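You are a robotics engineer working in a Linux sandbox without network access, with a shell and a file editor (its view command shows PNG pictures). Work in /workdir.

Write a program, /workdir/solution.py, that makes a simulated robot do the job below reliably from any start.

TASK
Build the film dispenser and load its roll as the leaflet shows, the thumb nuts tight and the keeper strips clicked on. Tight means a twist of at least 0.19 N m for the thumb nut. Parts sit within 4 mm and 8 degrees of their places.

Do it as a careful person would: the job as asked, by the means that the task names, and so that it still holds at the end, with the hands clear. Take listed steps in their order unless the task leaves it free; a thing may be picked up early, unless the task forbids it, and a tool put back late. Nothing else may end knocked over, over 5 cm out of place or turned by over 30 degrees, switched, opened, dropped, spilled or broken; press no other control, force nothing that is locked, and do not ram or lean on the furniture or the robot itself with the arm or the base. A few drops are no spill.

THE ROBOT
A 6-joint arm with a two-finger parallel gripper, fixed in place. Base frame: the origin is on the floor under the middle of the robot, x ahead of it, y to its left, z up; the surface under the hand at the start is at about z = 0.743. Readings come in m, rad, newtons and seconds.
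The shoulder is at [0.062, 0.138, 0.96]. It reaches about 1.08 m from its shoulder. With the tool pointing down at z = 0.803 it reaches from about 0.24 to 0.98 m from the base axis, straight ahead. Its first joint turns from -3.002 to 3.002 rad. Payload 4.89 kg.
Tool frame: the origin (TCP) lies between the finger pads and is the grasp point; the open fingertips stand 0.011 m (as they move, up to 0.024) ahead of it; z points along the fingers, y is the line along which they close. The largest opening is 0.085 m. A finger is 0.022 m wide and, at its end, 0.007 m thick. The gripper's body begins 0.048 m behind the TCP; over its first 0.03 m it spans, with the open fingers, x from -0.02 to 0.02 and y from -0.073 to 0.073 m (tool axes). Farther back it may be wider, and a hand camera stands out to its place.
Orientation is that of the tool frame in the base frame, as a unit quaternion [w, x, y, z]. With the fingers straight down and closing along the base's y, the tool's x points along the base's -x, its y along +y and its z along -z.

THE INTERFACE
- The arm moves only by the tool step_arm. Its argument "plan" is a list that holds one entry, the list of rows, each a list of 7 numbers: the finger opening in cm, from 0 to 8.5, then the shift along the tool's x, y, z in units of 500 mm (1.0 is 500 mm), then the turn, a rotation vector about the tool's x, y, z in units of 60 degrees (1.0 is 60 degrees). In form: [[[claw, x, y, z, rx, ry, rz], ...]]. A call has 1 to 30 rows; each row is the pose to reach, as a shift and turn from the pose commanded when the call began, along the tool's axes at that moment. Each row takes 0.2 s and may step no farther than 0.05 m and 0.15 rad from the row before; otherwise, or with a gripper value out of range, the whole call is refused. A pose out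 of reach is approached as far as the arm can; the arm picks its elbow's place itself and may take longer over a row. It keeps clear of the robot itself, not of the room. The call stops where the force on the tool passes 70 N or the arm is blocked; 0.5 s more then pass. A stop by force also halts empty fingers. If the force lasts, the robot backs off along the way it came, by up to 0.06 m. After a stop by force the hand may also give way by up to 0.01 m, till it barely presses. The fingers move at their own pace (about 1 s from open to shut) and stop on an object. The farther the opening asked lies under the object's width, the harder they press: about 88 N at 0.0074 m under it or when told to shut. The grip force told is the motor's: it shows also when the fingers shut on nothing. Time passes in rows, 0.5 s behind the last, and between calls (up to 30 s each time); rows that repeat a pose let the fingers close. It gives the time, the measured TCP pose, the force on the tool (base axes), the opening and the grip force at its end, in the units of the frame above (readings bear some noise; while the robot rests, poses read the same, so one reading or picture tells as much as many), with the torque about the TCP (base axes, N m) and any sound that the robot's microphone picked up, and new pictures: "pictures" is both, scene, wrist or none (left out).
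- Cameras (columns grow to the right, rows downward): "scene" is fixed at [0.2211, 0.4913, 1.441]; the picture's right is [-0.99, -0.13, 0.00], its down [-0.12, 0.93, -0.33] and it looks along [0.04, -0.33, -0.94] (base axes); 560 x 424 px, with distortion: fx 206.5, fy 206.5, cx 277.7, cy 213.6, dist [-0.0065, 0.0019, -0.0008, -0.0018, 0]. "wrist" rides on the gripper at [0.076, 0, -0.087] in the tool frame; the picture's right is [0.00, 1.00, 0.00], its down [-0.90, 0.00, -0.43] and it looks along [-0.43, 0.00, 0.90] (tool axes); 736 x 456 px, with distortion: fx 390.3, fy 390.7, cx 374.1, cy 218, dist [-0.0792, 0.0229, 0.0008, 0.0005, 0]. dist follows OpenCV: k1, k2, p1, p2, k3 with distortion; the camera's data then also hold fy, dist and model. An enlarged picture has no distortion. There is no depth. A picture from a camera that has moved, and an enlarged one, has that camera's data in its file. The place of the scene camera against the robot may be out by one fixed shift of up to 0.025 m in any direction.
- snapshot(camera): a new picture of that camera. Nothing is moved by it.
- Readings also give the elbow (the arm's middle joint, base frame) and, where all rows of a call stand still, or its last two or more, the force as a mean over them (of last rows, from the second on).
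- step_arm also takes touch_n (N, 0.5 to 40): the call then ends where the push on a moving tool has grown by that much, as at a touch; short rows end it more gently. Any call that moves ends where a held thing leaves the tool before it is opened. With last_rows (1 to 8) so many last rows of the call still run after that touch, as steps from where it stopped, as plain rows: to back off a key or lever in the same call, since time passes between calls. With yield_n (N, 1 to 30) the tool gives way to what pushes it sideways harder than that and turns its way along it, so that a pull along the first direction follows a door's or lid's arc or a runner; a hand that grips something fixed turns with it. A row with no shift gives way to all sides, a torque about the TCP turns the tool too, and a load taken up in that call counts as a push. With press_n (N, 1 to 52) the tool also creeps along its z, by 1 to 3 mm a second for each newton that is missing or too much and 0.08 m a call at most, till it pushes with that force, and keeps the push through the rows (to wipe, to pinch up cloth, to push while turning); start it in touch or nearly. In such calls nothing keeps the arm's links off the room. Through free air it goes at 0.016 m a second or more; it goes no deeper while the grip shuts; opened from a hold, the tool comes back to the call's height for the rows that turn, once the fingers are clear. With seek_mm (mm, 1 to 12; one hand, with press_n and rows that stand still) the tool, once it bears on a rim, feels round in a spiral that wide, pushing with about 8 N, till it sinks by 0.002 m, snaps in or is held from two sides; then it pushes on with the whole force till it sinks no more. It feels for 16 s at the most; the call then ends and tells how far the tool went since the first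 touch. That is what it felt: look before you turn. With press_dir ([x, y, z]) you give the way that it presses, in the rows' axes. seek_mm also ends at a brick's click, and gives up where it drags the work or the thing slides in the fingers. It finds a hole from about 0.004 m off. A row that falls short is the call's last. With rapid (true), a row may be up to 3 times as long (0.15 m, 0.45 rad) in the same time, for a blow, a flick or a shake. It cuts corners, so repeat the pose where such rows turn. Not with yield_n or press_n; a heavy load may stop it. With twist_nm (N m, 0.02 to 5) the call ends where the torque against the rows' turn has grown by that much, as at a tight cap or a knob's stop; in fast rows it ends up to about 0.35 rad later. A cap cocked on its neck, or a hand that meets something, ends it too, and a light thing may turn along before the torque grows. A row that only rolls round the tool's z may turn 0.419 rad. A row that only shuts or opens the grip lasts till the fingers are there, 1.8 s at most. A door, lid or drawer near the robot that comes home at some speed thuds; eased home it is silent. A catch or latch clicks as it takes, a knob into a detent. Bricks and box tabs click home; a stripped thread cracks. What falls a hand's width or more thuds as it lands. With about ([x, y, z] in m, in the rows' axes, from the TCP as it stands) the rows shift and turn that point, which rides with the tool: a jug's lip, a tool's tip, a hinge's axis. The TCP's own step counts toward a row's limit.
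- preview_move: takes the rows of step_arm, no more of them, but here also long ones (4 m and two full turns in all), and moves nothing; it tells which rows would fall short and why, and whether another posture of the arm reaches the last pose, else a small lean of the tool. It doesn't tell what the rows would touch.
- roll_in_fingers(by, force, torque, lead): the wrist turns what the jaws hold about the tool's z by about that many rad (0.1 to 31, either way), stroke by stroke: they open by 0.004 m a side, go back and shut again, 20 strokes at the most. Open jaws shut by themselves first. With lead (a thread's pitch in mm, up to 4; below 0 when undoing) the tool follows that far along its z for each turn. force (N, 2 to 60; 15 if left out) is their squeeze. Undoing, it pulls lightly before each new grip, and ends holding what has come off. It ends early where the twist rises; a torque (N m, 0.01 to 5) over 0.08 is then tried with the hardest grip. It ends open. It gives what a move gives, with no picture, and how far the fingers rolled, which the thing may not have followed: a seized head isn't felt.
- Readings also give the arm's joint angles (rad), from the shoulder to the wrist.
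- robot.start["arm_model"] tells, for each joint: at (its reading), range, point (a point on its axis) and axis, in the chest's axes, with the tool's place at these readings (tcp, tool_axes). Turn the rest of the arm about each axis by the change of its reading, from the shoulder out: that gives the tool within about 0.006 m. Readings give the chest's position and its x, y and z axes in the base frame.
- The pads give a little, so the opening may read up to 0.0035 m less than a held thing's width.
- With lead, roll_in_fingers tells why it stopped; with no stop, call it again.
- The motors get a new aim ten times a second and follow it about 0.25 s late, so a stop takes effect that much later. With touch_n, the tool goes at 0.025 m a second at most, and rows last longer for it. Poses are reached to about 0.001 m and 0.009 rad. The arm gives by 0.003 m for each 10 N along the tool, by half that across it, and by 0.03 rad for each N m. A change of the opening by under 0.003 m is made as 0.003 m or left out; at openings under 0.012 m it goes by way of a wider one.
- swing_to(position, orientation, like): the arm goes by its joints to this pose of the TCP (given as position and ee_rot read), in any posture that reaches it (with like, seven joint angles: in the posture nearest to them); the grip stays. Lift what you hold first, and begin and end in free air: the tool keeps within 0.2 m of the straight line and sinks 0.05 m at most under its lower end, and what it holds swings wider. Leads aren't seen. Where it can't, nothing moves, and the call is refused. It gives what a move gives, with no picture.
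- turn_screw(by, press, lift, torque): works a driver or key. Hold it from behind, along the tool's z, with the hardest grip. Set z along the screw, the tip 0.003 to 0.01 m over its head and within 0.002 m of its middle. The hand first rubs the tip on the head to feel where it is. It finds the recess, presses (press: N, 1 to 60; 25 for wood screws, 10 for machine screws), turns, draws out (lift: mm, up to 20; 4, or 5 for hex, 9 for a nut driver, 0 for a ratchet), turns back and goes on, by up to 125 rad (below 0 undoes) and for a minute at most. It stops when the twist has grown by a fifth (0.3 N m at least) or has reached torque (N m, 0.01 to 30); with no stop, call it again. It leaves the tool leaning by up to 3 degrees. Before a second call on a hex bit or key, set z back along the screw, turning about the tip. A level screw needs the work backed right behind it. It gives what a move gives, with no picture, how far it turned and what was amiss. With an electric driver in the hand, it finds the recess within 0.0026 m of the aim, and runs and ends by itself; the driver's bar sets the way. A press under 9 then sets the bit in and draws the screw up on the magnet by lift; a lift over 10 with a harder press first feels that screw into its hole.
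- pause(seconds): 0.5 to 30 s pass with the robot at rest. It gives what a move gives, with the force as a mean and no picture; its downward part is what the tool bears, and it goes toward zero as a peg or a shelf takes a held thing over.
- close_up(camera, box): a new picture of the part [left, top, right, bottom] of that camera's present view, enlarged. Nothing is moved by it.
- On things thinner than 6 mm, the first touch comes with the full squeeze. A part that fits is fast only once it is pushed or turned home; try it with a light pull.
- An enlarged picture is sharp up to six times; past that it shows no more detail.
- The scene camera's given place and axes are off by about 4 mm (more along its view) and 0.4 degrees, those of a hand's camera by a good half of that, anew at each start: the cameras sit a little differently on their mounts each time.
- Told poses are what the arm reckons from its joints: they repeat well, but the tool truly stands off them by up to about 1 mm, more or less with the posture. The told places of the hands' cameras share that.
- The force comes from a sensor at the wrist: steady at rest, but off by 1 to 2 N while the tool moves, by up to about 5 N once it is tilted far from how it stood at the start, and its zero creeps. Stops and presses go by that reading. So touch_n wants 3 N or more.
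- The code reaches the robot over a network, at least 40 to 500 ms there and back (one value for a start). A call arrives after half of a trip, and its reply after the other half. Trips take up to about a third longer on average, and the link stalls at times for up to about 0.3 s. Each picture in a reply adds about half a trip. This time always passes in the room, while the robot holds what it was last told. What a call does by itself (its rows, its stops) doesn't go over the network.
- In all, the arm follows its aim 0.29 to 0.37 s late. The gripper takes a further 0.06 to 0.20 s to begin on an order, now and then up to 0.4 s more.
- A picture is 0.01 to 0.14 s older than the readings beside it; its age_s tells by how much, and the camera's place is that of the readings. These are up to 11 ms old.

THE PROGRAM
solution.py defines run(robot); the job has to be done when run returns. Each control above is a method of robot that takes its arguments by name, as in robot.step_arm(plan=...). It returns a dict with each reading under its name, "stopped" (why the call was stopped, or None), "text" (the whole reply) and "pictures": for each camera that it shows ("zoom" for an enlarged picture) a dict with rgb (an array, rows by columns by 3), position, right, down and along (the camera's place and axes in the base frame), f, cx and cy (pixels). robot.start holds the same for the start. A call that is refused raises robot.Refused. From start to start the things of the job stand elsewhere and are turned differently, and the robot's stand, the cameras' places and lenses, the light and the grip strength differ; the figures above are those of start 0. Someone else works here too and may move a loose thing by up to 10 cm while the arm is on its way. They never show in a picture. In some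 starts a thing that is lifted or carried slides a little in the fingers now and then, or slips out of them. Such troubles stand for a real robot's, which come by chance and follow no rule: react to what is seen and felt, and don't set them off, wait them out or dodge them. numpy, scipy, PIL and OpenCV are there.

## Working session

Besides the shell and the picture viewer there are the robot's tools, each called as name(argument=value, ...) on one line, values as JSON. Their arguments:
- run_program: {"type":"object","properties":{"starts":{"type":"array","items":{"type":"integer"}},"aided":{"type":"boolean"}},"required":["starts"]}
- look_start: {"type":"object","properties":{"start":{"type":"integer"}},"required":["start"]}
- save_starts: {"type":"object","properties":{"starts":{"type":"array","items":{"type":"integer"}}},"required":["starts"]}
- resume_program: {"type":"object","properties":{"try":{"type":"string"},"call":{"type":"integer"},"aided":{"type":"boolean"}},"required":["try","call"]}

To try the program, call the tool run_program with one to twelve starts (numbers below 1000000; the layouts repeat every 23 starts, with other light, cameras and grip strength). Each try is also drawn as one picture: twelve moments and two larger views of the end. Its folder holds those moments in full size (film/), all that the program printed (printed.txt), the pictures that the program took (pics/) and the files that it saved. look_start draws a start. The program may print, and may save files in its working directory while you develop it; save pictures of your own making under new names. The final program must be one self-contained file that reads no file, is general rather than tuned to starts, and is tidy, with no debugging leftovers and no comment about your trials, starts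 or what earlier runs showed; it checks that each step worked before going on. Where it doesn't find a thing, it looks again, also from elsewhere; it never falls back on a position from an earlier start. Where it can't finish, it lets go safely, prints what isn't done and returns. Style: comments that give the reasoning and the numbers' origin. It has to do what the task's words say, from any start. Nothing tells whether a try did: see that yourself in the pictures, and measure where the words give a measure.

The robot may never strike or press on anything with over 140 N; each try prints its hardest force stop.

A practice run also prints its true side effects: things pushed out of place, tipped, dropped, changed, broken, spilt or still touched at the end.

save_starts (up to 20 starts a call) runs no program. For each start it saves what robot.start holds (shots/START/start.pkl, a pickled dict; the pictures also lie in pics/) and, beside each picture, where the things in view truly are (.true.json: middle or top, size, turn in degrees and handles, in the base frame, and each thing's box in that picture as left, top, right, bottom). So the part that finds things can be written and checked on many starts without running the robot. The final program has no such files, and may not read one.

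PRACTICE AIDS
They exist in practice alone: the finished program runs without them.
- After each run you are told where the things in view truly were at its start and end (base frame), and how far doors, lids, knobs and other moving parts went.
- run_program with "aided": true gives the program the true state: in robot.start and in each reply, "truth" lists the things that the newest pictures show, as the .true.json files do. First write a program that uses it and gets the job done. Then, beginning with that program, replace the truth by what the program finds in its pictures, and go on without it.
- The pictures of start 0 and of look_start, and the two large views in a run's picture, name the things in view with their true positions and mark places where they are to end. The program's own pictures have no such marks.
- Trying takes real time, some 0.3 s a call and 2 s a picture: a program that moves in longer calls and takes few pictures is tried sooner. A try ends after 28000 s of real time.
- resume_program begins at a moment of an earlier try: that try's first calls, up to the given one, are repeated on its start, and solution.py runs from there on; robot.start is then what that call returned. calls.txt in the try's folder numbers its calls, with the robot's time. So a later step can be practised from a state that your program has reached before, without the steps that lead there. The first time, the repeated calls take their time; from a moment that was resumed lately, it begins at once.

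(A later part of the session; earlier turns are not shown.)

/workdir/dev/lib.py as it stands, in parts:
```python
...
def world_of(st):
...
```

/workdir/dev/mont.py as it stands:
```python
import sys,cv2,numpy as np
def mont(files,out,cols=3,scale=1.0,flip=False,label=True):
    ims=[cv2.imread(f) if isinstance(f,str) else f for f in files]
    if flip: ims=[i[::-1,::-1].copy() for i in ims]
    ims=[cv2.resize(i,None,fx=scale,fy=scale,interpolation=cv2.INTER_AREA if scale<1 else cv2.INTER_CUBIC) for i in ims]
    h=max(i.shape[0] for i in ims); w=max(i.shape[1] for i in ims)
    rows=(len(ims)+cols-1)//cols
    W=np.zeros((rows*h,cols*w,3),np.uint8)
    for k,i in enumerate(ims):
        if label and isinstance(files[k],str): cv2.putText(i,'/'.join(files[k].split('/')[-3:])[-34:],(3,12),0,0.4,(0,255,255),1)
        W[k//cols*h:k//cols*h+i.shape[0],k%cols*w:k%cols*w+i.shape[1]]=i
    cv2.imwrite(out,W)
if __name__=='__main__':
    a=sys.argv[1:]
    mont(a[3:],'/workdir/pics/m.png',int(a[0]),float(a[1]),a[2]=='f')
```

```bash
cd /workdir && cat src/50_arm.py; cat dev/exp_common.py; cat dev/mk.sh; cat dev/lib.py
```

```text
# --------------------------------------------------------------------------
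# The arm.
# --------------------------------------------------------------------------

WIDE_OPEN = 0.085
ROW_TIME = 0.2
MAX_ROLL = 2.85  # of the last joint, which ends at 2.96 rad


class Setback(Exception):
    """A step didn't work out; the caller may look again and retry."""


class Arm:
    """Moves the tool between poses and keeps track of the commanded one, to which rows refer."""

    def __init__(self, robot):
        self.robot = robot
        model = robot.start["arm_model"]
        points, axes = np.array(model["point"]), np.array(model["axis"])
        self.shoulder = points[0] + robot.start["chest position"]
        self.full_stretch = sum(length(np.cross(points[b] - points[a], axes[1])) for a, b in ((1, 3), (3, 4)))
        self.side_offset = (points[5] - points[0]) @ axes[1]
        self.wrist_link = abs((points[6] - points[5]) @ axes[5])
        self.hand_link = (model["tcp"] - points[5]) @ axes[6]
        self.opening = min(robot.start["width"], WIDE_OPEN)
        self.force_zero = np.zeros(3)
        self.note(robot.start)
        self.commanded = self.pose

    def note(self, reply):
        w, x, y, z = reply["ee_rot"]
        self.pose = make_pose(reply["position"], Rotation.from_quat([x, y, z, w]).as_matrix())
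        self.force = np.array(reply.get("mean force", reply["force"])) - self.force_zero
        self.width, self.reply = reply["width"], reply
        return reply

    @property
    def place(self):
        return self.pose[:3, 3]

    def outward(self, place):
        return unit((place - self.shoulder) * (1, 1, 0))

    def radius(self, place):
        return length((place - self.shoulder)[..., :2])

    def _wrist(self, place, pointing):
        """The tool's x axis with the last joint at zero, and the span from shoulder to wrist."""
        knuckle = place - self.hand_link * pointing - self.shoulder
        swing = bearing(knuckle) - np.arcsin(min(self.side_offset / length(knuckle[:2]), 1))
        zero = unit(np.cross(level(swing + np.pi / 2), pointing))
        wrist = knuckle + self.wrist_link * zero
        return zero, np.hypot(wrist @ level(swing), wrist[2])

    def pose_with(self, place, pointing, roll):
        zero = self._wrist(place, pointing)[0]
        return make_pose(place, np.column_stack([zero, np.cross(pointing, zero), pointing])) @ turn(z=roll)

    def roll_of(self, pose):
        zero = self._wrist(pose[:3, 3], pose[:3, 2])[0]
        return np.arctan2(-zero @ pose[:3, 1], zero @ pose[:3, 0])

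    def reaches(self, pose, spare=0.003):
        span = self._wrist(pose[:3, 3], pose[:3, 2])[1]
        return 0.2 < span < self.full_stretch - spare and abs(self.roll_of(pose)) < MAX_ROLL

    def between(self, start, goal, shares):
        """Poses on the straight way; the last joint turns evenly, so it never meets its ends."""
        first, last = self.roll_of(start), self.roll_of(goal)
        return [self.pose_with((1 - s) * start[:3, 3] + s * goal[:3, 3],
                               unit((1 - s) * start[:3, 2] + s * goal[:3, 2]), (1 - s) * first + s * last)
                for s in shares]

    def way(self, start, goal, speed):
        """Rows from start to goal, each within the limits of 0.05 m and 0.15 rad."""
        count = int(np.ceil(length(goal[:3, 3] - start[:3, 3]) / min(speed * ROW_TIME, 0.048))) or 1
        while True:
            poses = self.between(start, goal, np.arange(count + 1) / count)
            worst = max(length(rotation_vector(inverse(a) @ b)) for a, b in zip(poses, poses[1:]))
            if worst < 0.14:
                return poses[1:]
            count = int(count * worst / 0.14) + 1

    def rows(self, poses, openings=None, **options):
        """One step_arm call through these poses."""
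        openings = openings or [self.opening] * len(poses)
        steps = [inverse(self.commanded) @ pose for pose in poses]
        # Rows are carried out to 0.1 mm; rounding them here keeps the bookkeeping exact.
        steps = [np.concatenate([step[:3, 3], rotation_vector(step)]).round(4) for step in steps]
        plan = [[100 * float(opening), *(step[:3] / 0.5).tolist(), *(step[3:] / (60 * DEG)).tolist()]
                for opening, step in zip(openings, steps)]
        reply = self.note(self.robot.step_arm(plan=[plan], **options))
        self.opening = openings[-1]
        self.commanded = self.commanded @ nudge(steps[-1])
        self.reconcile()
        return reply

    def reconcile(self):
        """Takes the commanded pose from the readings where a stop or a press has changed it.

        The arm gives by 0.3 mm per newton along the tool and half that across it. Differences
        within its dead band (0.6 mm, 0.007 rad) say nothing."""
        give = self.pose[:3, :3].T @ self.force * (0.15 * MM, 0.15 * MM, 0.3 * MM)
        error = inverse(self.commanded) @ self.pose @ shift(*-give * (length(self.force) > 3))
        moved, turned = error[:3, 3], rotation_vector(error)
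        self.commanded = self.commanded @ nudge([*moved * (np.abs(moved) > 0.8 * MM),
                                                 *turned * (np.abs(turned) > 0.008)])

    def move(self, *goals, speed=0.24, rest=0, **options):
        """Goes through the goals and rests for some rows. Returns why it stopped early, if it did."""
        poses = [self.commanded]
        for goal in goals:
            poses += self.way(poses[-1], goal, speed)
        poses = poses[1:] + poses[-1:] * rest
        while poses:
            # A call has 30 rows, and a rotation vector flips over at half a turn.
            count = sum(1 for _ in itertools.takewhile(
                lambda pose: length(rotation_vector(inverse(self.commanded) @ pose)) < 2.4, poses[:30]))
            stopped = self.rows(poses[:count], **options)["stopped"]
            if stopped:
                return stopped
            poses = poses[count:]
        return None

    def settle(self, goal):
        """Goes to goal as exactly as the dead band allows."""
        self.move(goal, speed=0.05, rest=1)
        for _ in range(3):
            error = goal[:3, 3] - self.place
            if length(error[:2]) < 0.45 * MM:
                break
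            self.move(shift(*error[:2]) @ self.commanded, rest=1)

    def set_opening(self, opening):
        self.rows([self.commanded] * 2, [float(np.clip(opening, 0, WIDE_OPEN))] * 2)

    def tare(self):
        """Takes the present force, read at rest in free air, as zero."""
        self.force_zero, self.force = self.force_zero + self.force, np.zeros(3)

    def hand(self, pose=None, opening=None):
        opening = self.width if opening is None else opening
        return Body("hand", self.pose if pose is None else pose, MM, hand_shape(int(round(opening / MM))))


import pickle,time
np.set_printoptions(suppress=True,precision=2,linewidth=200)
MOUNT=make_pose([0.0770,-0.0003,-0.0862],np.column_stack([[0,1,0],[-0.9027,0,-0.4302],[-0.4302,0,0.9027]]))
C0=nudge([*(MOUNT[:3,:3].T@np.array([-4.9,2.05,6.3])*MM),*(np.array([.3,-.07,-.017])*DEG)])
S=0.9952*MM
NAME={'base':'dispenser base','cheek':'side cheek','nut':'thumb nut','keeper':'keeper strip','post':'dish post','dish':'cup dish','roller':'cradle roller','bar':'guide bar','roll':'narrow film roll'}
def true_body(kind,t,S):
    z=t['centre'][2] if kind in RODS else t['foot_top_z'][0]
    return Body(kind,shift(*t['centre'][:2],z)@turn(z=(t['yaw']-(90 if kind in('cheek','keeper') else 0))*DEG),S)
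def finger_shape(w):
    s=Shape(); s.boxes=hand_shape(w).boxes[:10]; return s
def overlay(probes,pic=None,k=1):
    pic=pic or probes[0].picture
    im=cv2.resize(pic.rgb[:,:,::-1],None,fx=k,fy=k,interpolation=cv2.INTER_CUBIC)
    for p in probes:
        ok,off=p.matches(1.5)
        for q,o in zip(p.pixels,ok): cv2.circle(im,tuple(int(round(v*16)) for v in (q+.5)*k-.5),14,(0,255,0) if o else (0,0,255),-1,cv2.LINE_AA,4)
    return im
DOWN=turn(y=np.pi)
class X:
    def __init__(s,robot):
        s.robot=robot; s.arm=Arm(robot); s.n=0; s.t0=time.time(); s.T=robot.snapshot(camera='scene')['truth']
    def get(s,k): return [true_body(k,t,S) for t in s.T if t['name']==NAME[k]]
    def truth(s,k):
        s.T=s.robot.snapshot(camera='wrist')['truth']; print('   truth',[(t['centre'],t['yaw'],t['tilt']) for t in s.T if t['name']==NAME[k]])
    def pic(s):
        d=s.robot.snapshot(camera='wrist')['pictures']['wrist']
        return Picture(d,C0,[Body('hand',s.arm.pose,MM,finger_shape(int(s.arm.width*1000+1)))])
    def show(s,*fits):
        cv2.imwrite(f'o{s.n:02d}.png',overlay([f.probes[0] for f in fits])); print('   pic',s.n,[(f.body.kind,round(float(f.support),2),(f.change*1000).round(1).tolist()) for f in fits]); s.n+=1
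    def say(s,what):
        r=s.arm.reply; extra=[l for l in r['text'].split('\n') if l.split(':')[0] not in ('clock','position','ee_rot','force','moment','width','gripper_force','joint angles','elbow','chest position','chest axes','mean force',"joints allow a turn about the tool's z of")]
        print(what,r['clock'],round(time.time()-s.t0),s.arm.place*1000,'F',s.arm.force,'M',r['moment'],'w',r['width'],r['gripper_force'],'q6',r['joint angles'][6],extra)
    def best(s,poses): return min(poses,key=lambda p:abs(s.arm.roll_of(p)))
    def go(s,goal,z=0.88,**kw):
        a=s.arm; up=lambda p:raised(p,max(0,z-p[2,3]))
        return a.move(up(a.commanded),up(goal),goal,**kw)
    def pick(s,b,grips,opening,squeeze,width,spread=(.002,.002,.001,0,0,.02)):
        a=s.arm
        g=min(grips,key=lambda g:abs(a.roll_of(b.pose@g)))
        a.opening=WIDE_OPEN
        s.go(raised(b.pose@g,0.05),rest=2)
        f=Fit(b,[s.pic()],spread); s.show(f); b=f.body
        a.opening=opening
        a.move(raised(b.pose@g,0.03),rest=3); a.tare(); a.move(b.pose@g,touch_n=8); a.settle(b.pose@g); s.say('at grasp')
        a.set_opening(width-squeeze); s.say('shut')
        return inverse(a.pose)@b.pose
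    def hover(s,kind,grip,base,seats,h,fitted=(),spread=(.001,.0005,.001,.01,.02,.01)):
        a=s.arm
        seat=min(seats,key=lambda q:abs(a.roll_of(base.pose@q@inverse(grip))))
        s.go(raised(base.pose@seat@inverse(grip),h),rest=2); a.tare()
        p=s.pic(); held=Body(kind,a.pose@grip,S)
        f=Fit(held,[p],spread); fb=Fit(base,[p],[.001,.001,.0004,0,0,.004],[f.body,*fitted]); fs=[Fit(b,[p],[.0005,.0005,.0003,0,0,.004],[f.body,*[o for o in fitted if o is not b]]) for b in fitted]; s.show(f,fb,*[q for q in fs if q.support])
        return inverse(a.pose)@f.body.pose,fb.body,seat,[q.body for q in fs]
def cheek_seat(side): return shift(*np.array([side*(BASE.stud_x-CHEEK.hole_y),BASE.stud_row,BASE.top])*S)@turn(z=-side*np.pi/2)
cd /workdir; cat src/00_head.py src/10_geometry.py src/20_shapes.py src/30_parts.py src/40_camera.py src/50_arm.py dev/exp_common.py - > solution.py
import itertools,functools,cv2,numpy as np,pickle,glob,sys,time
from types import SimpleNamespace
from scipy.spatial.transform import Rotation
from scipy.optimize import least_squares
sys.path.insert(0,'/workdir/dev')
from mont import mont
np.set_printoptions(suppress=True,precision=3,linewidth=200)
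PIXEL_ORIGIN=0.5
for f in ['10_geometry','20_shapes','30_parts','40_camera','45_finding']:
    exec(compile(open(f'/workdir/src/{f}.py').read(),f'/workdir/src/{f}.py','exec'))
def overlay(probes,pic=None,k=1):
    pic=pic or probes[0].picture
    im=cv2.resize(pic.rgb[:,:,::-1],None,fx=k,fy=k,interpolation=cv2.INTER_CUBIC)
    for p in probes:
        ok,off=p.matches(1.5)
        for q,o in zip(p.pixels,ok): cv2.circle(im,tuple(int(round(v*16)) for v in (q+.5)*k-.5),14,(0,255,0) if o else (0,0,255),-1,cv2.LINE_AA,4)
    return im
load=lambda f:pickle.load(open(f,'rb'))
MOUNT=make_pose([0.0770,-0.0003,-0.0862],np.column_stack([[0,1,0],[-0.9027,0,-0.4302],[-0.4302,0,0.9027]]))
def finger_shape(w):
    s=Shape(); s.boxes=hand_shape(w).boxes[:10]; return s
def wpic(f,C=np.eye(4),w=85):
    d=load(f); p=Picture(d,C); p.hand=[Body('hand',p.told@inverse(MOUNT),MM,finger_shape(w))]; p.data=d; return p

def log_of(st):
    L=load(glob.glob(f'/workdir/runs/02[45]_start{st}/log.pkl')[0]); out=[]
    for tag,d,pose,T in L:
        if tag!='touch': d=dict(d); d['rgb']=cv2.imdecode(d['rgb'],1)
        out.append((tag,d,pose,T))
    return out
STARTS=[115,116,117,119,120,121,123,124,125,128,130,134,136,137]
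NAME={'base':'dispenser base','cheek':'side cheek','nut':'thumb nut','keeper':'keeper strip','post':'dish post','dish':'cup dish','roller':'cradle roller','bar':'guide bar','roll':'narrow film roll'}
KIND={v:k for k,v in NAME.items()}
def true_body(kind,t,S):
    z=t['centre'][2] if kind in RODS else t['foot_top_z'][0]
    return Body(kind,shift(*t['centre'][:2],z)@turn(z=(t['yaw']-(90 if kind in('cheek','keeper') else 0))*DEG),S)
def P(l,C=np.eye(4)): return Picture(l[1],C,[Body('hand',l[2],MM,hand_shape(85,True))])
def world_of(st):
    L=log_of(st); bp,S,C=load('/workdir/dev/cal.pkl')[st]; T={}
    for l in L:
        if l[0]!='touch':
            for t in l[3] or []:
                if t['name'] in KIND and t['name']!='dispenser base': T[t['name'],round(t['centre'][0],2),round(t['centre'][1],2)]=t
    parts=[]
    for t in T.values():
        b=true_body(KIND[t['name']],t,S); b.truth=t
        if not any(o.kind==b.kind and length(o.place-b.place)<0.008 for o in parts): parts.append(b)
    return L,Body('base',bp,S),C,parts
```

View /workdir/start0/pics/000_scene.png

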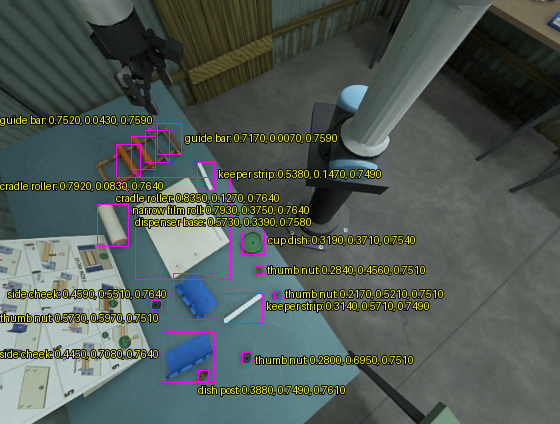

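```bash
cd /workdir && cat dev/cal2.py; echo ------; cat dev/det1.py; echo -----; cat dev/det2.py; echo ----; cat dev/bases.txt; echo; sed -n '/^def run/,$p' solution.py; ls runs | tr '\n' ' '
```

```text
exec(open('/workdir/dev/lib.py').read())
SC={0:.9957,1:1.0724,2:1.0062,3:1.0713,4:1.081,5:1.1142,6:1.1343,7:1.0045,8:1.0767,9:1.0205,10:1.1495,11:1.0022,12:.9945,13:.997,14:1.0704,15:1.0699,16:1.0265,17:1.0902,18:1.0069,19:1.1459,20:1.0273,21:1.0169,22:1.0456}
B=eval(open('/workdir/dev/bases.txt').read())
def P(l,C=np.eye(4)): return Picture(l[1],C,[Body('hand',l[2],MM,hand_shape(85,True))])
out={}
for st in STARTS:
    L=log_of(st); tb=B[st%23]; line=[]
    for l in L[:5]:
        p=P(l); t=time.time(); c=p.on_level(p.centre,0.753)
        sc,b=spot_base(p,c,np.geomspace(0.92,1.24,6)*MM)
        if b is None: line.append('-'); continue
        f=Fit(b,[p],[.006,.006,.012,0,0,.03]); line.append(f'{sc:.2f}/{f.support:.2f}/{f.share_seen:.2f}/{length(f.body.place[:2]-tb[:2])*1000:.0f}')
    print(st,line,round(time.time()-t,2))
    base=f.body; C=np.eye(4); 
    Z=[l for l in L if l[0]=='calz']
    two=[Fit(base.at(base.pose@turn(z=a)),[P(Z[0])],[.002,.002,.003,0,0,.01]) for a in (0,np.pi)]
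    base=max(two,key=lambda f:f.support).body
    tl=[l for l in L if l[0]=='touch'][0]; touched=tl[2][:3,3]-UP*0.0245
    for name,views in (('z',Z),('n',[l for l in L if l[0]=='cal'])):
        fits=[]; b=base; C=np.eye(4)
        for l in views:
            fits.append(Fit(b,[P(l,C)],[.005,.005,.007,.006,.006,.01])); b,C=calibrate(b,C,fits)
        fits=[Fit(b,[P(l,C)],[.001,.001,.001,.002,.002,.003]) for l in views]
        b0,C0=calibrate(b,C,fits); b,C=calibrate(b,C,fits,touched)
        fits=[Fit(b,[P(l,C)],[.001,.001,.001,0,0,.003]) for l in views]
        print('   ',name,[round(float(f.support),2) for f in two],np.array([f.support for f in fits]).round(2),'ds%%%.2f'%((b.scale*1000/SC[st%23]-1)*100),'dp',(b.place*1000-np.array(tb)[[0,1,3]]*1000).round(1),'yaw %.1f'%wrap(bearing(b.pose[:3,0])/DEG-tb[2],360),'tilt',(b.pose[2,:2]*1000).round(1),'touch %.1f %.1f'%(b0.to_own(touched)[2]-BASE.top,(tl[1]-tl[2][2,3])*1000),'C',(MOUNT[:3,:3]@C[:3,3]*1000).round(1),'res %.2f'%max(length(f.change[:3])*1000 for f in fits))
        if name=='z': out[st]=(b.pose,b.scale,C)
pickle.dump(out,open('/workdir/dev/cal.pkl','wb'))
------
exec(open('/workdir/dev/lib.py').read())
WANT=dict(cheek=2,nut=4,roller=2,bar=2,keeper=2,roll=1,post=1,dish=1)
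ims=[]
for st in [int(a) for a in sys.argv[1:]] or STARTS:
    L,base,C,parts=world_of(st)
    col=Colours(P([l for l in L if l[0]=='cal'][0],C),base)
    pics=[P(l,C) for l in L if l[0]=='survey']; out=unit((base.place-(.06,0,0))*(1,1,0))
    t=time.time(); leaf=spot_leaflet(pics,col,base,out); t1=time.time()-t
    hits=[[] for _ in parts]; false=[]; t=time.time()
    for k,p in enumerate(pics):
        found=spot_parts(p,col.maps(p),p.on_level(p.centre,base.place[2]),0.42,base.scale,WANT,[base,leaf])
        for q,b in found:
            d=[length((o.middle-b.middle)[:2]) if o.kind==b.kind else 9 for o in parts]; i=np.argmin(d)
            good=d[i]<0.012 and (b.kind in RODS or b.pose[2,2]>.9) and (b.kind!='cheek' or b.pose[:3,0]@parts[i].pose[:3,0]>.98)
            if good: hits[i].append(q)
            else: false.append(f'{k}:{b.kind}:{q:.2f}:{d[i]*1000:.0f}'+('' if b.pose[2,2]>.9 else 'L'))
        if k==2:
            im=p.rgb[:,:,::-1].copy()
            for b in [leaf]+[b for q,b in found]: cv2.drawContours(im,cv2.findContours(p.silhouette([b]),0,1)[0],-1,(0,0,255),1)
            ims.append(np.ascontiguousarray(im[::-1,::-1]))
    print(st,'t %.1f %.1f'%(t1,(time.time()-t)/5),'leaf w %.0f'%(leaf.shape.boxes[0][1]-leaf.shape.boxes[0][0])[0],'weak',[f'{b.kind}:{max(h,default=0):.2f}' for b,h in zip(parts,hits) if max(h,default=0)<0.55],'false',false)
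mont(ims[:12],'/workdir/pics/m.png',4,0.6)
-----
exec(open('/workdir/dev/lib.py').read())
ims=[]
for st,kind in ((117,'bar'),(121,'bar'),(130,'bar'),(119,'roll'),(121,'roll'),(128,'roll')):
    L,base,C,parts=world_of(st)
    col=Colours(P([l for l in L if l[0]=='cal'][0],C),base)
    pics=[P(l,C) for l in L if l[0]=='survey']
    for b in [b for b in parts if b.kind==kind]:
        p=max(pics,key=lambda p:p.shows(b.skin,border=20).mean()-0.1*length(p.eye-b.place)); m=col.maps(p)
        low,high=lying(kind,turn(),base.scale).bounds; long,wide,tall=high-low
        v=TopView(p,(*b.place[:2],base.place[2]+tall/2),0.15,max(.002,wide/14))
        pa=v.patches(v.of(m[kind]),(long,wide),45,0.3,3); sc,pl=min(pa,key=lambda e:length(e[1][:2,3]-b.place[:2]))
        f=fit_lying(kind,turn(),raised(pl,-tall/2),base.scale,[p],()); g=Fit(b,[p],[.001,.001,.001,0,.01,.01])
        print(st,kind,'patch %.2f'%sc,((pl[:2,3]-b.place[:2])*1000).round(),'fit %.2f true %.2f'%(f.support,g.support),'cover %.2f'%m[kind][p.silhouette([f.body])>0].mean(),((f.body.place-b.place)*1000).round())
        c=p.project(b.place).astype(int); im=cv2.copyMakeBorder(overlay(f.probes,k=2),160,160,160,160,0)[2*c[1]:2*c[1]+320,2*c[0]:2*c[0]+320]; ims.append(im)
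mont(ims,'/workdir/pics/m.png',5,1)
----
{0: (0.573, 0.339, -47.0, 0.743), 1: (0.599, 0.331, -48.0, 0.732), 2: (0.635, 0.281, -51.0, 0.743), 3: (0.606, 0.461, -36.0, 0.743), 4: (0.633, 0.393, -49.0, 0.743), 5: (0.704, 0.384, -35.0, 0.731), 6: (0.585, 0.418, -45.0, 0.733), 7: (0.72, 0.344, -51.0, 0.743), 8: (0.634, 0.362, -47.0, 0.743), 9: (0.666, 0.344, 123.0, 0.738), 10: (0.731, 0.51, 134.0, 0.744), 11: (0.698, 0.249, -39.0, 0.737), 12: (0.683, 0.222, -49.0, 0.741), 13: (0.61, -0.298, -128.0, 0.746), 14: (0.668, 0.339, -40.0, 0.731), 15: (0.574, 0.412, -44.0, 0.739), 16: (0.699, 0.414, -42.0, 0.734), 17: (0.648, 0.358, -38.0, 0.741), 18: (0.717, 0.339, -42.0, 0.744), 19: (0.665, 0.316, -50.0, 0.733), 20: (0.65, 0.324, -53.0, 0.748), 21: (0.668, 0.401, -42.0, 0.736), 22: (0.62, 0.316, -55.0, 0.738)}
def run(robot):
    a=Arm(robot); a.opening=WIDE_OPEN; log=[]; T=list(robot.start['truth'])
    def shot(tag,zoom=False):
        r=robot.close_up(camera='wrist',box=[100,20,636,352]) if zoom else robot.snapshot(camera='wrist')
        d=dict(r['pictures']['zoom' if zoom else 'wrist']); d['rgb']=cv2.imencode('.png',np.asarray(d['rgb']))[1]
        log.append((tag,d,a.pose,r.get('truth'))); T.extend(r.get('truth') or [])
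    for az in (-40,-5,30,60):
        a.move(a.pose_with(a.shoulder*(1,1,0)+0.45*level(az*DEG)+1.10*UP,-UP,0),rest=1); shot('sweep')
    b=[t for t in T if t['name']=='dispenser base'][-1]
    c=np.array([*b['centre'][:2],0.753]); ex=level(b['yaw']*DEG)
    if np.cross(ex,a.outward(c))[2]<0: ex=-ex
    for roll,dist,lean in ((0,.42,0),(85,.3,0),(155,.28,0),(0,.22,.25),(-85,.3,0)):
        p=view_pose(a,c,dist,roll*DEG,lean)
        if p is not None: a.move(p,rest=2); shot('cal'); shot('calz',True)
    p=a.pose_with(c+0.045*UP,-UP,0); a.opening=0
    a.move(raised(p,0.03),p,rest=2); a.move(raised(p,-0.04),speed=0.015,touch_n=4); z=a.place[2]; f=a.force
    a.rows([a.commanded]*3,press_n=4); log.append(('touch',z,a.pose,(f,a.force)))
    a.move(raised(p,0.1)); a.opening=WIDE_OPEN; a.move(view_pose(a,c,0.45))
    for x in (-.42,-.2,.0,.2,.42):
        a.move(view_pose(a,c+x*ex,0.45),rest=1); shot('survey')
    pickle.dump(log,open('log.pkl','wb'))
003_start0 004_start0 005_start0 006_start0 007_start0 008_start0 010_start0 010_start6 011_start0 012_start1 013_start0 014_start0 015_start0 016_start0 017_start0 018_start0 019_start0 020_start0 021_start0 022_start0 023_start0 024_start115 024_start116 025_start117 025_start119 025_start120 025_start121 025_start123 025_start124 025_start125 025_start128 025_start130 025_start134 025_start136 025_start137 
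```

```bash
cd /workdir && cat > dev/t1.py <<'EOF'
exec(open('/workdir/dev/lib.py').read())
ims=[]
for st in (117,120,124):
    L,base,C,parts=world_of(st)
    for l in [l for l in L if l[0]=='survey'][::2]:
        ims.append(np.ascontiguousarray(l[1]['rgb'][::-1,::-1,::-1]))
mont(ims,'/workdir/pics/m.png',3,0.85)
EOF
python3 dev/t1.py; sed -n '/^def view_pose/,/^def run/p' solution.py; cat runs/025_start117/printed.txt | head; ls runs/025_start117; cat runs/025_start117/calls.txt | head -50
```

```text
def view_pose(a,target,distance,roll=0,lean=0):
    for lean in np.arange(lean,0.8,0.1):
        pointing=np.sin(lean)*a.outward(target)-np.cos(lean)*UP
        place=target
        for _ in range(3):
            pose=a.pose_with(place,pointing,roll)
            place=place+target-apply(pose@MOUNT,(0,0,distance))
        if a.reaches(pose,0.01): return pose
def run(robot):
calls.txt
film
film.png
log.pkl
pics
printed.txt
solution.py
1 4.1 s step_arm
2 4.1 s snapshot
3 6.3 s step_arm
4 6.4 s snapshot
5 8.5 s step_arm
6 8.6 s snapshot
7 10.5 s step_arm
8 10.6 s snapshot
9 12.9 s step_arm
10 13.0 s snapshot
11 13.2 s close_up
12 16.5 s step_arm
13 16.6 s snapshot
14 16.7 s close_up
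15 19.9 s step_arm
16 19.9 s snapshot
17 20.1 s close_up
18 24.4 s step_arm
19 25.9 s step_arm
20 26.0 s snapshot
21 26.1 s close_up
22 29.4 s step_arm
23 29.5 s snapshot
24 29.7 s close_up
25 33.2 s step_arm
26 35.8 s step_arm
27 37.1 s step_arm
28 38.4 s step_arm
29 40.1 s step_arm
30 42.6 s step_arm
31 42.7 s snapshot
32 44.5 s step_arm
33 44.5 s snapshot
34 46.3 s step_arm
35 46.4 s snapshot
36 48.1 s step_arm
37 48.2 s snapshot
38 50.2 s step_arm
39 50.2 s snapshot
```

View /workdir/pics/m.png

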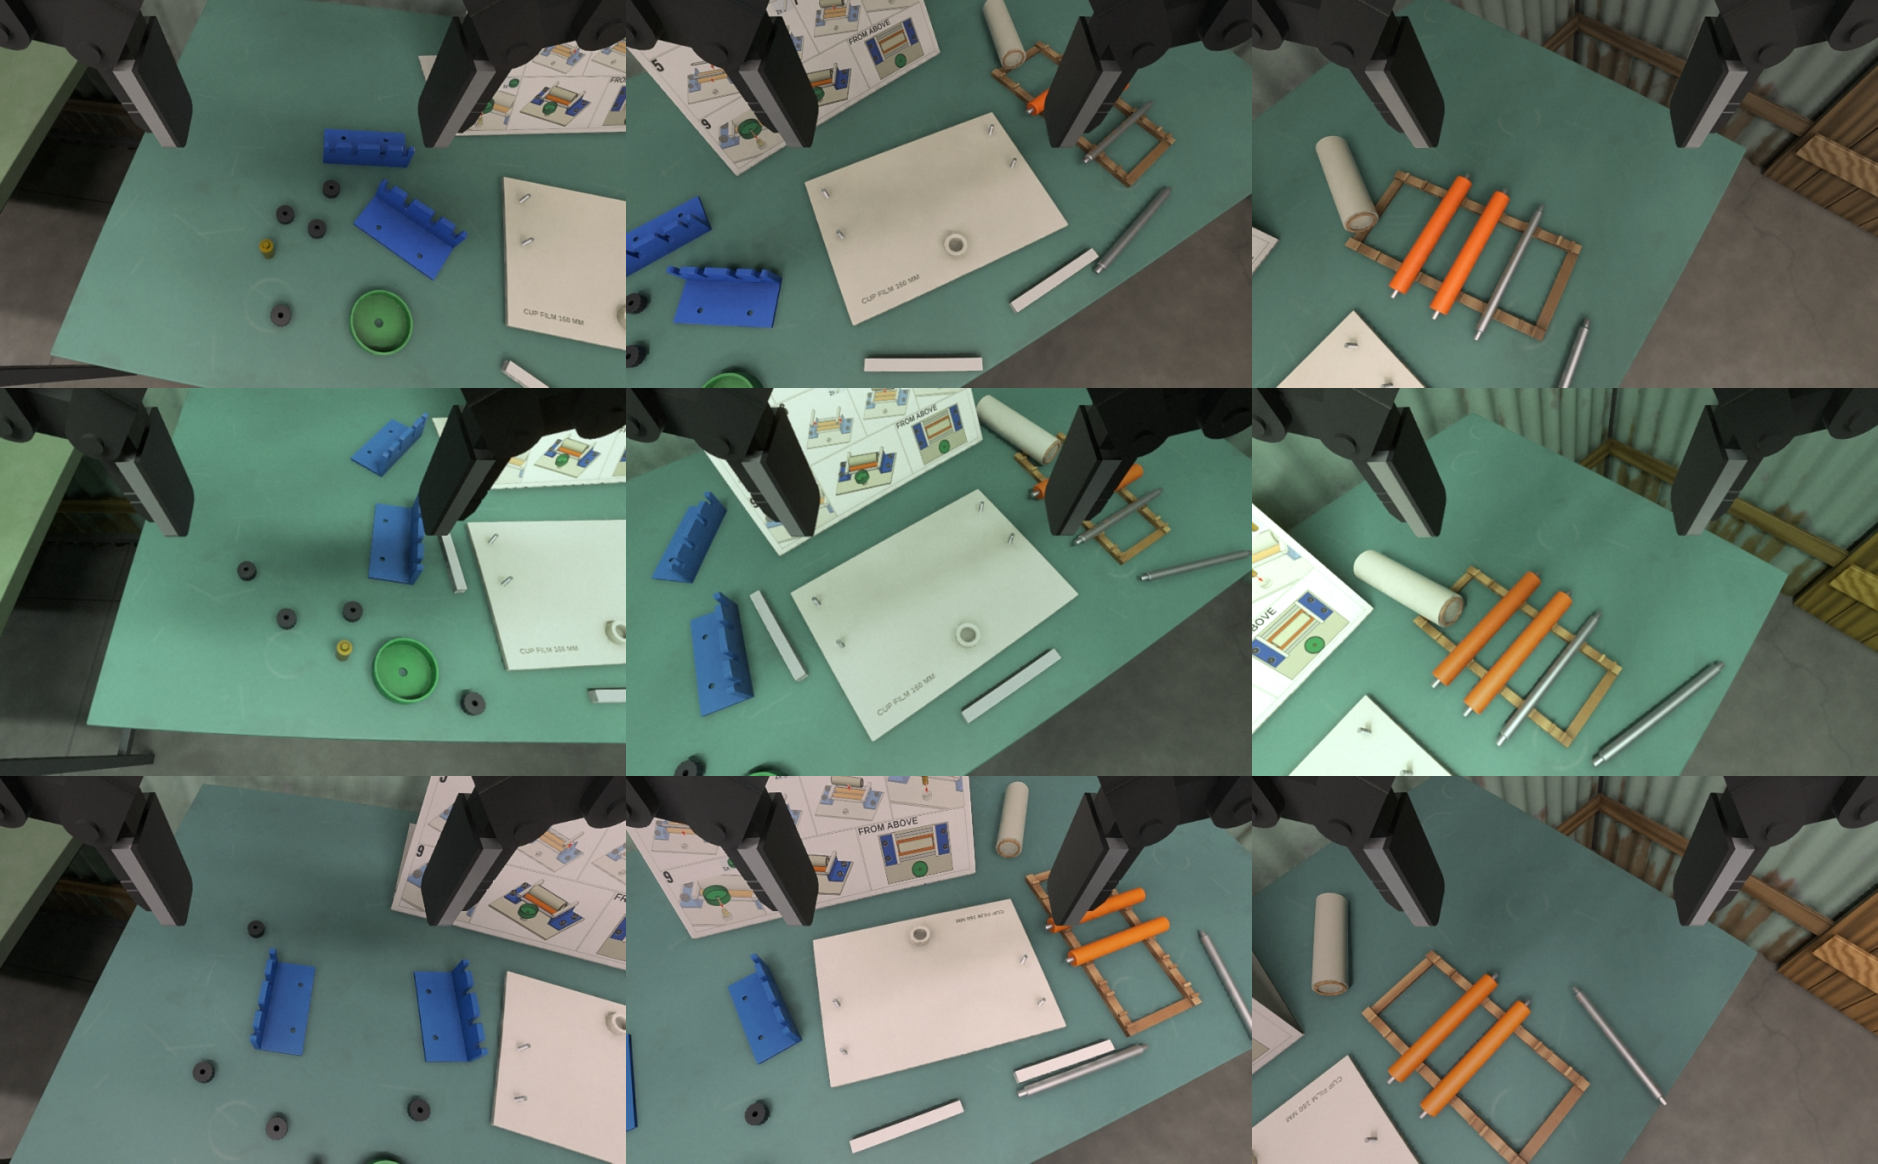

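```bash
cd /workdir && for r in 015 019 020 022; do echo "== $r"; sed -n '/^def run/,$p' runs/${r}_start0/solution.py | cut -c1-260; done; cut -c1-230 runs/022_start0/printed.txt | head -24
```

```text
== 015
def run(robot):
    x=X(robot); a=x.arm
    x.say('start')
    a.set_opening(0.032); a.move(raised(a.pose,0.003),rest=2); a.set_opening(0.02); x.say('regrip')
    a.rows([a.commanded]*5,press_n=4); x.say('press')
    x.truth('nut')
    for k in range(2):
        a.rows([a.commanded@turn(z=t) for t in np.arange(1,4)*0.2]+[a.commanded@turn(z=0.6)]*2,press_n=4,twist_nm=0.15); x.say('turn'); x.truth('nut')
    r=a.note(robot.roll_in_fingers(by=6.28,force=15,lead=1.0)); x.say('roll'); x.truth('nut'); print(r.keys())
== 019
def run(robot):
    x=X(robot); a=x.arm
    def roll(rows,**kw):
        plan=[[100*o,0,0,z/0.5,0,0,t/(60*DEG)] for o,z,t in rows]
        r=a.note(robot.step_arm(plan=[plan],**kw)); a.commanded=a.pose; return r
    def tr():
        T=robot.snapshot(camera='wrist')['truth']; print('    ',[(t['centre'],t['yaw']) for t in T if t['name']=='dispenser base' or t['name']=='thumb nut' and t['centre'][2]>.755])
    roll([(0.014,0,0)]*3); x.say('hard'); tr()
    for k in range(22):
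        r=roll([(0.014,0,0.06)]*3); x.say('step'); 
        if k%2==1: tr()
== 020
def run(robot):
    x=X(robot); a=x.arm
    def roll(rows,**kw):
        plan=[[100*o,0,0,z/0.5,0,0,t/(60*DEG)] for o,z,t in rows]
        r=a.note(robot.step_arm(plan=[plan],**kw)); a.commanded=a.pose; return r
    def tr():
        T=robot.snapshot(camera='wrist')['truth']; print('    ',[(t['centre'],t['yaw']) for t in T if t['name']=='thumb nut' and t['centre'][2]>.755])
    def back():
        q=a.reply['joint angles'][6]; roll([(0.014,0,0)]+[(0.014,0,t) for t in np.linspace(0,-0.6-q,8)]); tr()
    roll([(0.014,0,0)]*3); back()
    for o in (0.014,0.014,0.018):
        roll([(o,0,0)]*2+[(o,0,0.06*k) for k in range(1,25)],twist_nm=0.28); x.say('twist'); tr()
        print([a.note(robot.pause(seconds=0.5))['moment'][2] for k in range(8)], a.reply['clock'])
        back()
    r=a.note(robot.roll_in_fingers(by=3,force=15,lead=1.0,torque=0.28)); x.say('roll'); tr()
    print(robot.snapshot(camera='wrist')['truth'][:8])
== 022
def run(robot):
    x=X(robot); a=x.arm
    base=Body('base',shift(.573,.339,.743)@turn(z=-47*DEG),S); fitted=[Body('cheek',base.pose@cheek_seat(s),S) for s in (1,-1)]
    ks=[Body('keeper',shift(.538,.147,.743)@turn(z=(35-90)*DEG),S),Body('keeper',shift(.314,.571,.743)@turn(z=(132-90)*DEG),S)]
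    for i,(side,k) in enumerate(zip((1,-1),ks)):
        w=2*KEEPER.half_width*S
        grips=[turn(z=t)@shift(0,0,fingertip(w)+0.003)@DOWN for t in (0,np.pi)]
        grip=x.pick(k,grips,w+0.016,0.009,w,spread=(.002,.002,.0003,0,0,.02))
        seats=[cheek_seat(side)@shift(0,(CHEEK.wall/2-CHEEK.half_width)*S,(CHEEK.top-KEEPER.skirt)*S)@turn(z=t) for t in (0,np.pi)]
        grip,base,seat,ch=x.hover('keeper',grip,base,seats,0.03,fitted,spread=(.001,.0005,.0005,0,.005,.005))
        goal=ch[i].pose@inverse(cheek_seat(side))@seat@inverse(grip)
        a.settle(raised(goal,0.01)); x.say('above'); print(goal[:3,3]*1000)
        a.move(raised(goal,-0.002),speed=0.01,touch_n=4); x.say('down')
        robot.close_up(camera='wrist',box=[200,0,540,210])
        for f in (5,10,15,20,30,40):
            a.rows([a.commanded]*4,press_n=f); x.say('press')
        a.set_opening(w+0.01); a.move(raised(goal,0.06),rest=2); x.truth('keeper')
        p=x.pic(); b=Body('keeper',base.pose@seat,S); f=Fit(b,[p],[.001,.001,.002,0,.005,.005],fitted); x.show(f)
   pic 0 [('keeper', 0.97, [0.3, -0.0, 0.1, 0.0, 0.0, 4.0])]
at grasp 380.2 5 [538.  146.7 771. ] F [ 0.26 -0.17  0.06] M [0.0, 0.03, 0.01] w 0.0291 0.0 q6 0.983 []
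shut 382.8 6 [538.  146.7 771. ] F [ 0.25 -0.16  0.11] M [-0.01, 0.0, 0.0] w 0.0132 63.2 q6 0.983 []
   pic 1 [('keeper', 0.86, [0.3, -0.2, -0.1, 0.0, 3.5, 1.5]), ('base', 0.88, [0.4, -0.0, -0.3, 0.0, 0.0, 4.3]), ('cheek', 0.9, [-1.2, -0.0, 0.2, 0.0, 0.0, 4.7]), ('cheek', 0.38, [0.3, 0.2, 0.1, 0.0, 0.0, 1.0])]
above 393.9 14 [658.7 301.3 828.4] F [-0.53 -0.3   0.26] M [0.03, -0.04, 0.01] w 0.0132 63.4 q6 -0.49 []
[658.72 301.51 818.53]
down 395.9 17 [658.6 301.2 821.1] F [-0.33  0.5   1.06] M [-0.08, -0.03, 0.02] w 0.0132 63.1 q6 -0.49 ["stopped in row 6: the force on the tool changed by as much as was asked; the commanded pose now lies on the row's line, as far
press 398.1 22 [658.9 301.3 821. ] F [-1.5   0.28  5.03] M [-0.09, -0.03, -0.01] w 0.0132 63.3 q6 -0.49 []
press 399.9 25 [659.1 301.4 820.9] F [-2.68  0.04  9.42] M [-0.08, 0.03, -0.04] w 0.0132 63.3 q6 -0.489 []
press 401.6 28 [659.  301.5 820.8] F [-2.14 -0.08 14.26] M [-0.09, 0.01, 0.0] w 0.0132 63.4 q6 -0.49 []
press 403.3 31 [659.1 301.5 820.7] F [-3.31 -0.58 19.93] M [-0.09, 0.04, -0.01] w 0.0132 63.2 q6 -0.489 []
press 405.0 34 [658.5 301.5 819.6] F [-6.68 -1.73 27.68] M [-0.12, 0.11, -0.01] w 0.0132 63.6 q6 -0.49 ['heard: snap']
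press 406.9 37 [658.6 301.5 819.6] F [-11.09  -2.88  38.83] M [-0.14, 0.21, 0.0] w 0.0132 63.1 q6 -0.49 []
   truth [([0.314, 0.571, 0.749], 132.0, 0), ([0.659, 0.302, 0.798], 133.0, 0)]
   pic 2 [('keeper', 0.91, [1.3, 0.2, 1.9, 0.0, 0.5, 4.1])]
   pic 3 [('keeper', 0.96, [1.0, 0.0, 0.1, 0.0, 0.0, 4.5])]
at grasp 421.7 46 [314.9 571.3 771.1] F [-0.17  0.19  0.33] M [-0.03, -0.06, 0.01] w 0.0297 0.2 q6 0.192 []
shut 424.0 48 [314.9 571.3 771.1] F [-0.15  0.17  0.44] M [-0.04, -0.05, 0.01] w 0.0132 74.9 q6 0.192 []
   pic 4 [('keeper', 0.84, [0.0, -0.3, 0.0, 0.0, 0.9, 5.5]), ('base', 0.91, [-0.4, 0.7, -0.1, 0.0, 0.0, -3.7]), ('cheek', 0.25, [0.2, 0.5, 0.1, 0.0, 0.0, 3.9]), ('cheek', 0.81, [0.4, -0.0, 0.1, 0.0, 0.0, 1.8])]
above 429.7 52 [541.2 427.  828.9] F [-0.91  0.05 -0.02] M [-0.02, -0.08, 0.0] w 0.0132 74.9 q6 -0.244 []
[541.46 426.84 818.49]
down 431.8 54 [541.5 427.1 820.8] F [-0.81 -0.05  0.38] M [0.06, -0.09, -0.07] w 0.0132 74.3 q6 -0.243 ["stopped in row 6: the force on the tool changed by as much as was asked; the commanded pose now lies on the row's line, as fa
press 434.0 58 [541.6 427.2 820.7] F [-1.54 -0.48  4.46] M [0.04, -0.05, -0.07] w 0.0132 75.0 q6 -0.241 []
press 435.8 61 [541.7 427.3 820.7] F [-2.88 -0.42  9.76] M [0.03, 0.0, -0.09] w 0.0132 75.3 q6 -0.241 []
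```

```bash
cd /workdir && ls shots | tr '\n' ' '; ls shots/3 shots/3/pics; python3 - <<'EOF'
import pickle,json
d=pickle.load(open('/workdir/shots/3/start.pkl','rb'))
print({k:(v if k not in('pictures','text') else '...') for k,v in d.items()})
t=json.load(open('/workdir/shots/3/pics/'+[f for f in __import__('os').listdir('/workdir/shots/3/pics') if 'scene.true' in f][0]))
print(type(t), (t if isinstance(t,list) else t['things'])[:2])
EOF
```

```text
0 1 10 11 12 13 14 15 16 17 18 19 2 20 21 22 23 24 3 36 4 46 5 59 6 7 8 9 shots/3:
pics
start.pkl

shots/3/pics:
000_scene.json
000_scene.png
000_scene.true.json
000_wrist.json
000_wrist.png
000_wrist.true.json
{'stopped': None, 'text': '...', 'clock': 0.0, 'position': [0.3765, 0.3233, 1.0203], 'ee_rot': [0.0, 0.0, 1.0, 0.0], 'force': [0.0, 0.0, 0.0], 'moment': [0.0, 0.0, 0.0], 'width': 0.0852, 'gripper_force': 0.0, 'joint angles': [0.496, -0.096, 0.0, 1.981, 1.885, 1.571, 0.494], 'elbow': [0.021, -0.013, 1.383], 'chest position': [0.0001, -0.0001, 0.9599], 'chest axes': [[1.0, -0.0001, 0.0], [0.0001, 1.0, 0.0], [0.0, 0.0, 1.0]], 'pictures': '...', 'arm_model': {'at': [0.49532, -0.09634, 0.0, 1.98025, 1.88443, 1.57062, 0.4948], 'range': [[-2.96706, 2.96706], [-1.65806, 1.95477], [0.0, 0.0], [0.03491, 2.86234], [-1.15192, 4.76475], [-2.96706, 2.96706], [-3.05433, 3.05433]], 'point': [[0.06, 0.0, 0.0], [-0.0056, 0.1214, 0.0], [-0.0056, 0.1214, 0.0], [0.0207, -0.0133, 0.423], [0.3488, 0.164, 0.3023], [0.2885, 0.2757, 0.3023], [0.3765, 0.3233, 0.2023]], 'axis': [[0.0, 0.0, 1.0], [-0.4753, 0.8798, 0.0], [0.0, 0.0, 0.0], [-0.4753, 0.8798, 0.0], [0.4753, -0.8798, 0.0], [-0.8798, -0.4753, -0.0004], [0.0003, 0.0003, -1.0]], 'slides': [False, False, False, False, False, False, False], 'tcp': [0.3765, 0.3233, 0.0603], 'tool_axes': [[-1.0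, -0.0005, -0.0003], [-0.0005, 1.0, 0.0003], [0.0003, 0.0003, -1.0]]}}
<class 'dict'> [{'name': 'dispenser base', 'centre': [0.606, 0.461, 0.759], 'size': [0.321, 0.223, 0.032], 'yaw': -36.0, 'tilt': 0, 'foot_top_z': [0.743, 0.775], 'box': [146, 117, 252, 232]}, {'name': 'side cheek', 'centre': [0.419, 0.787, 0.766], 'size': [0.064, 0.133, 0.046], 'yaw': 20.0, 'tilt': 0, 'foot_top_z': [0.742, 0.789], 'box': [174, 272, 209, 330]}]
```

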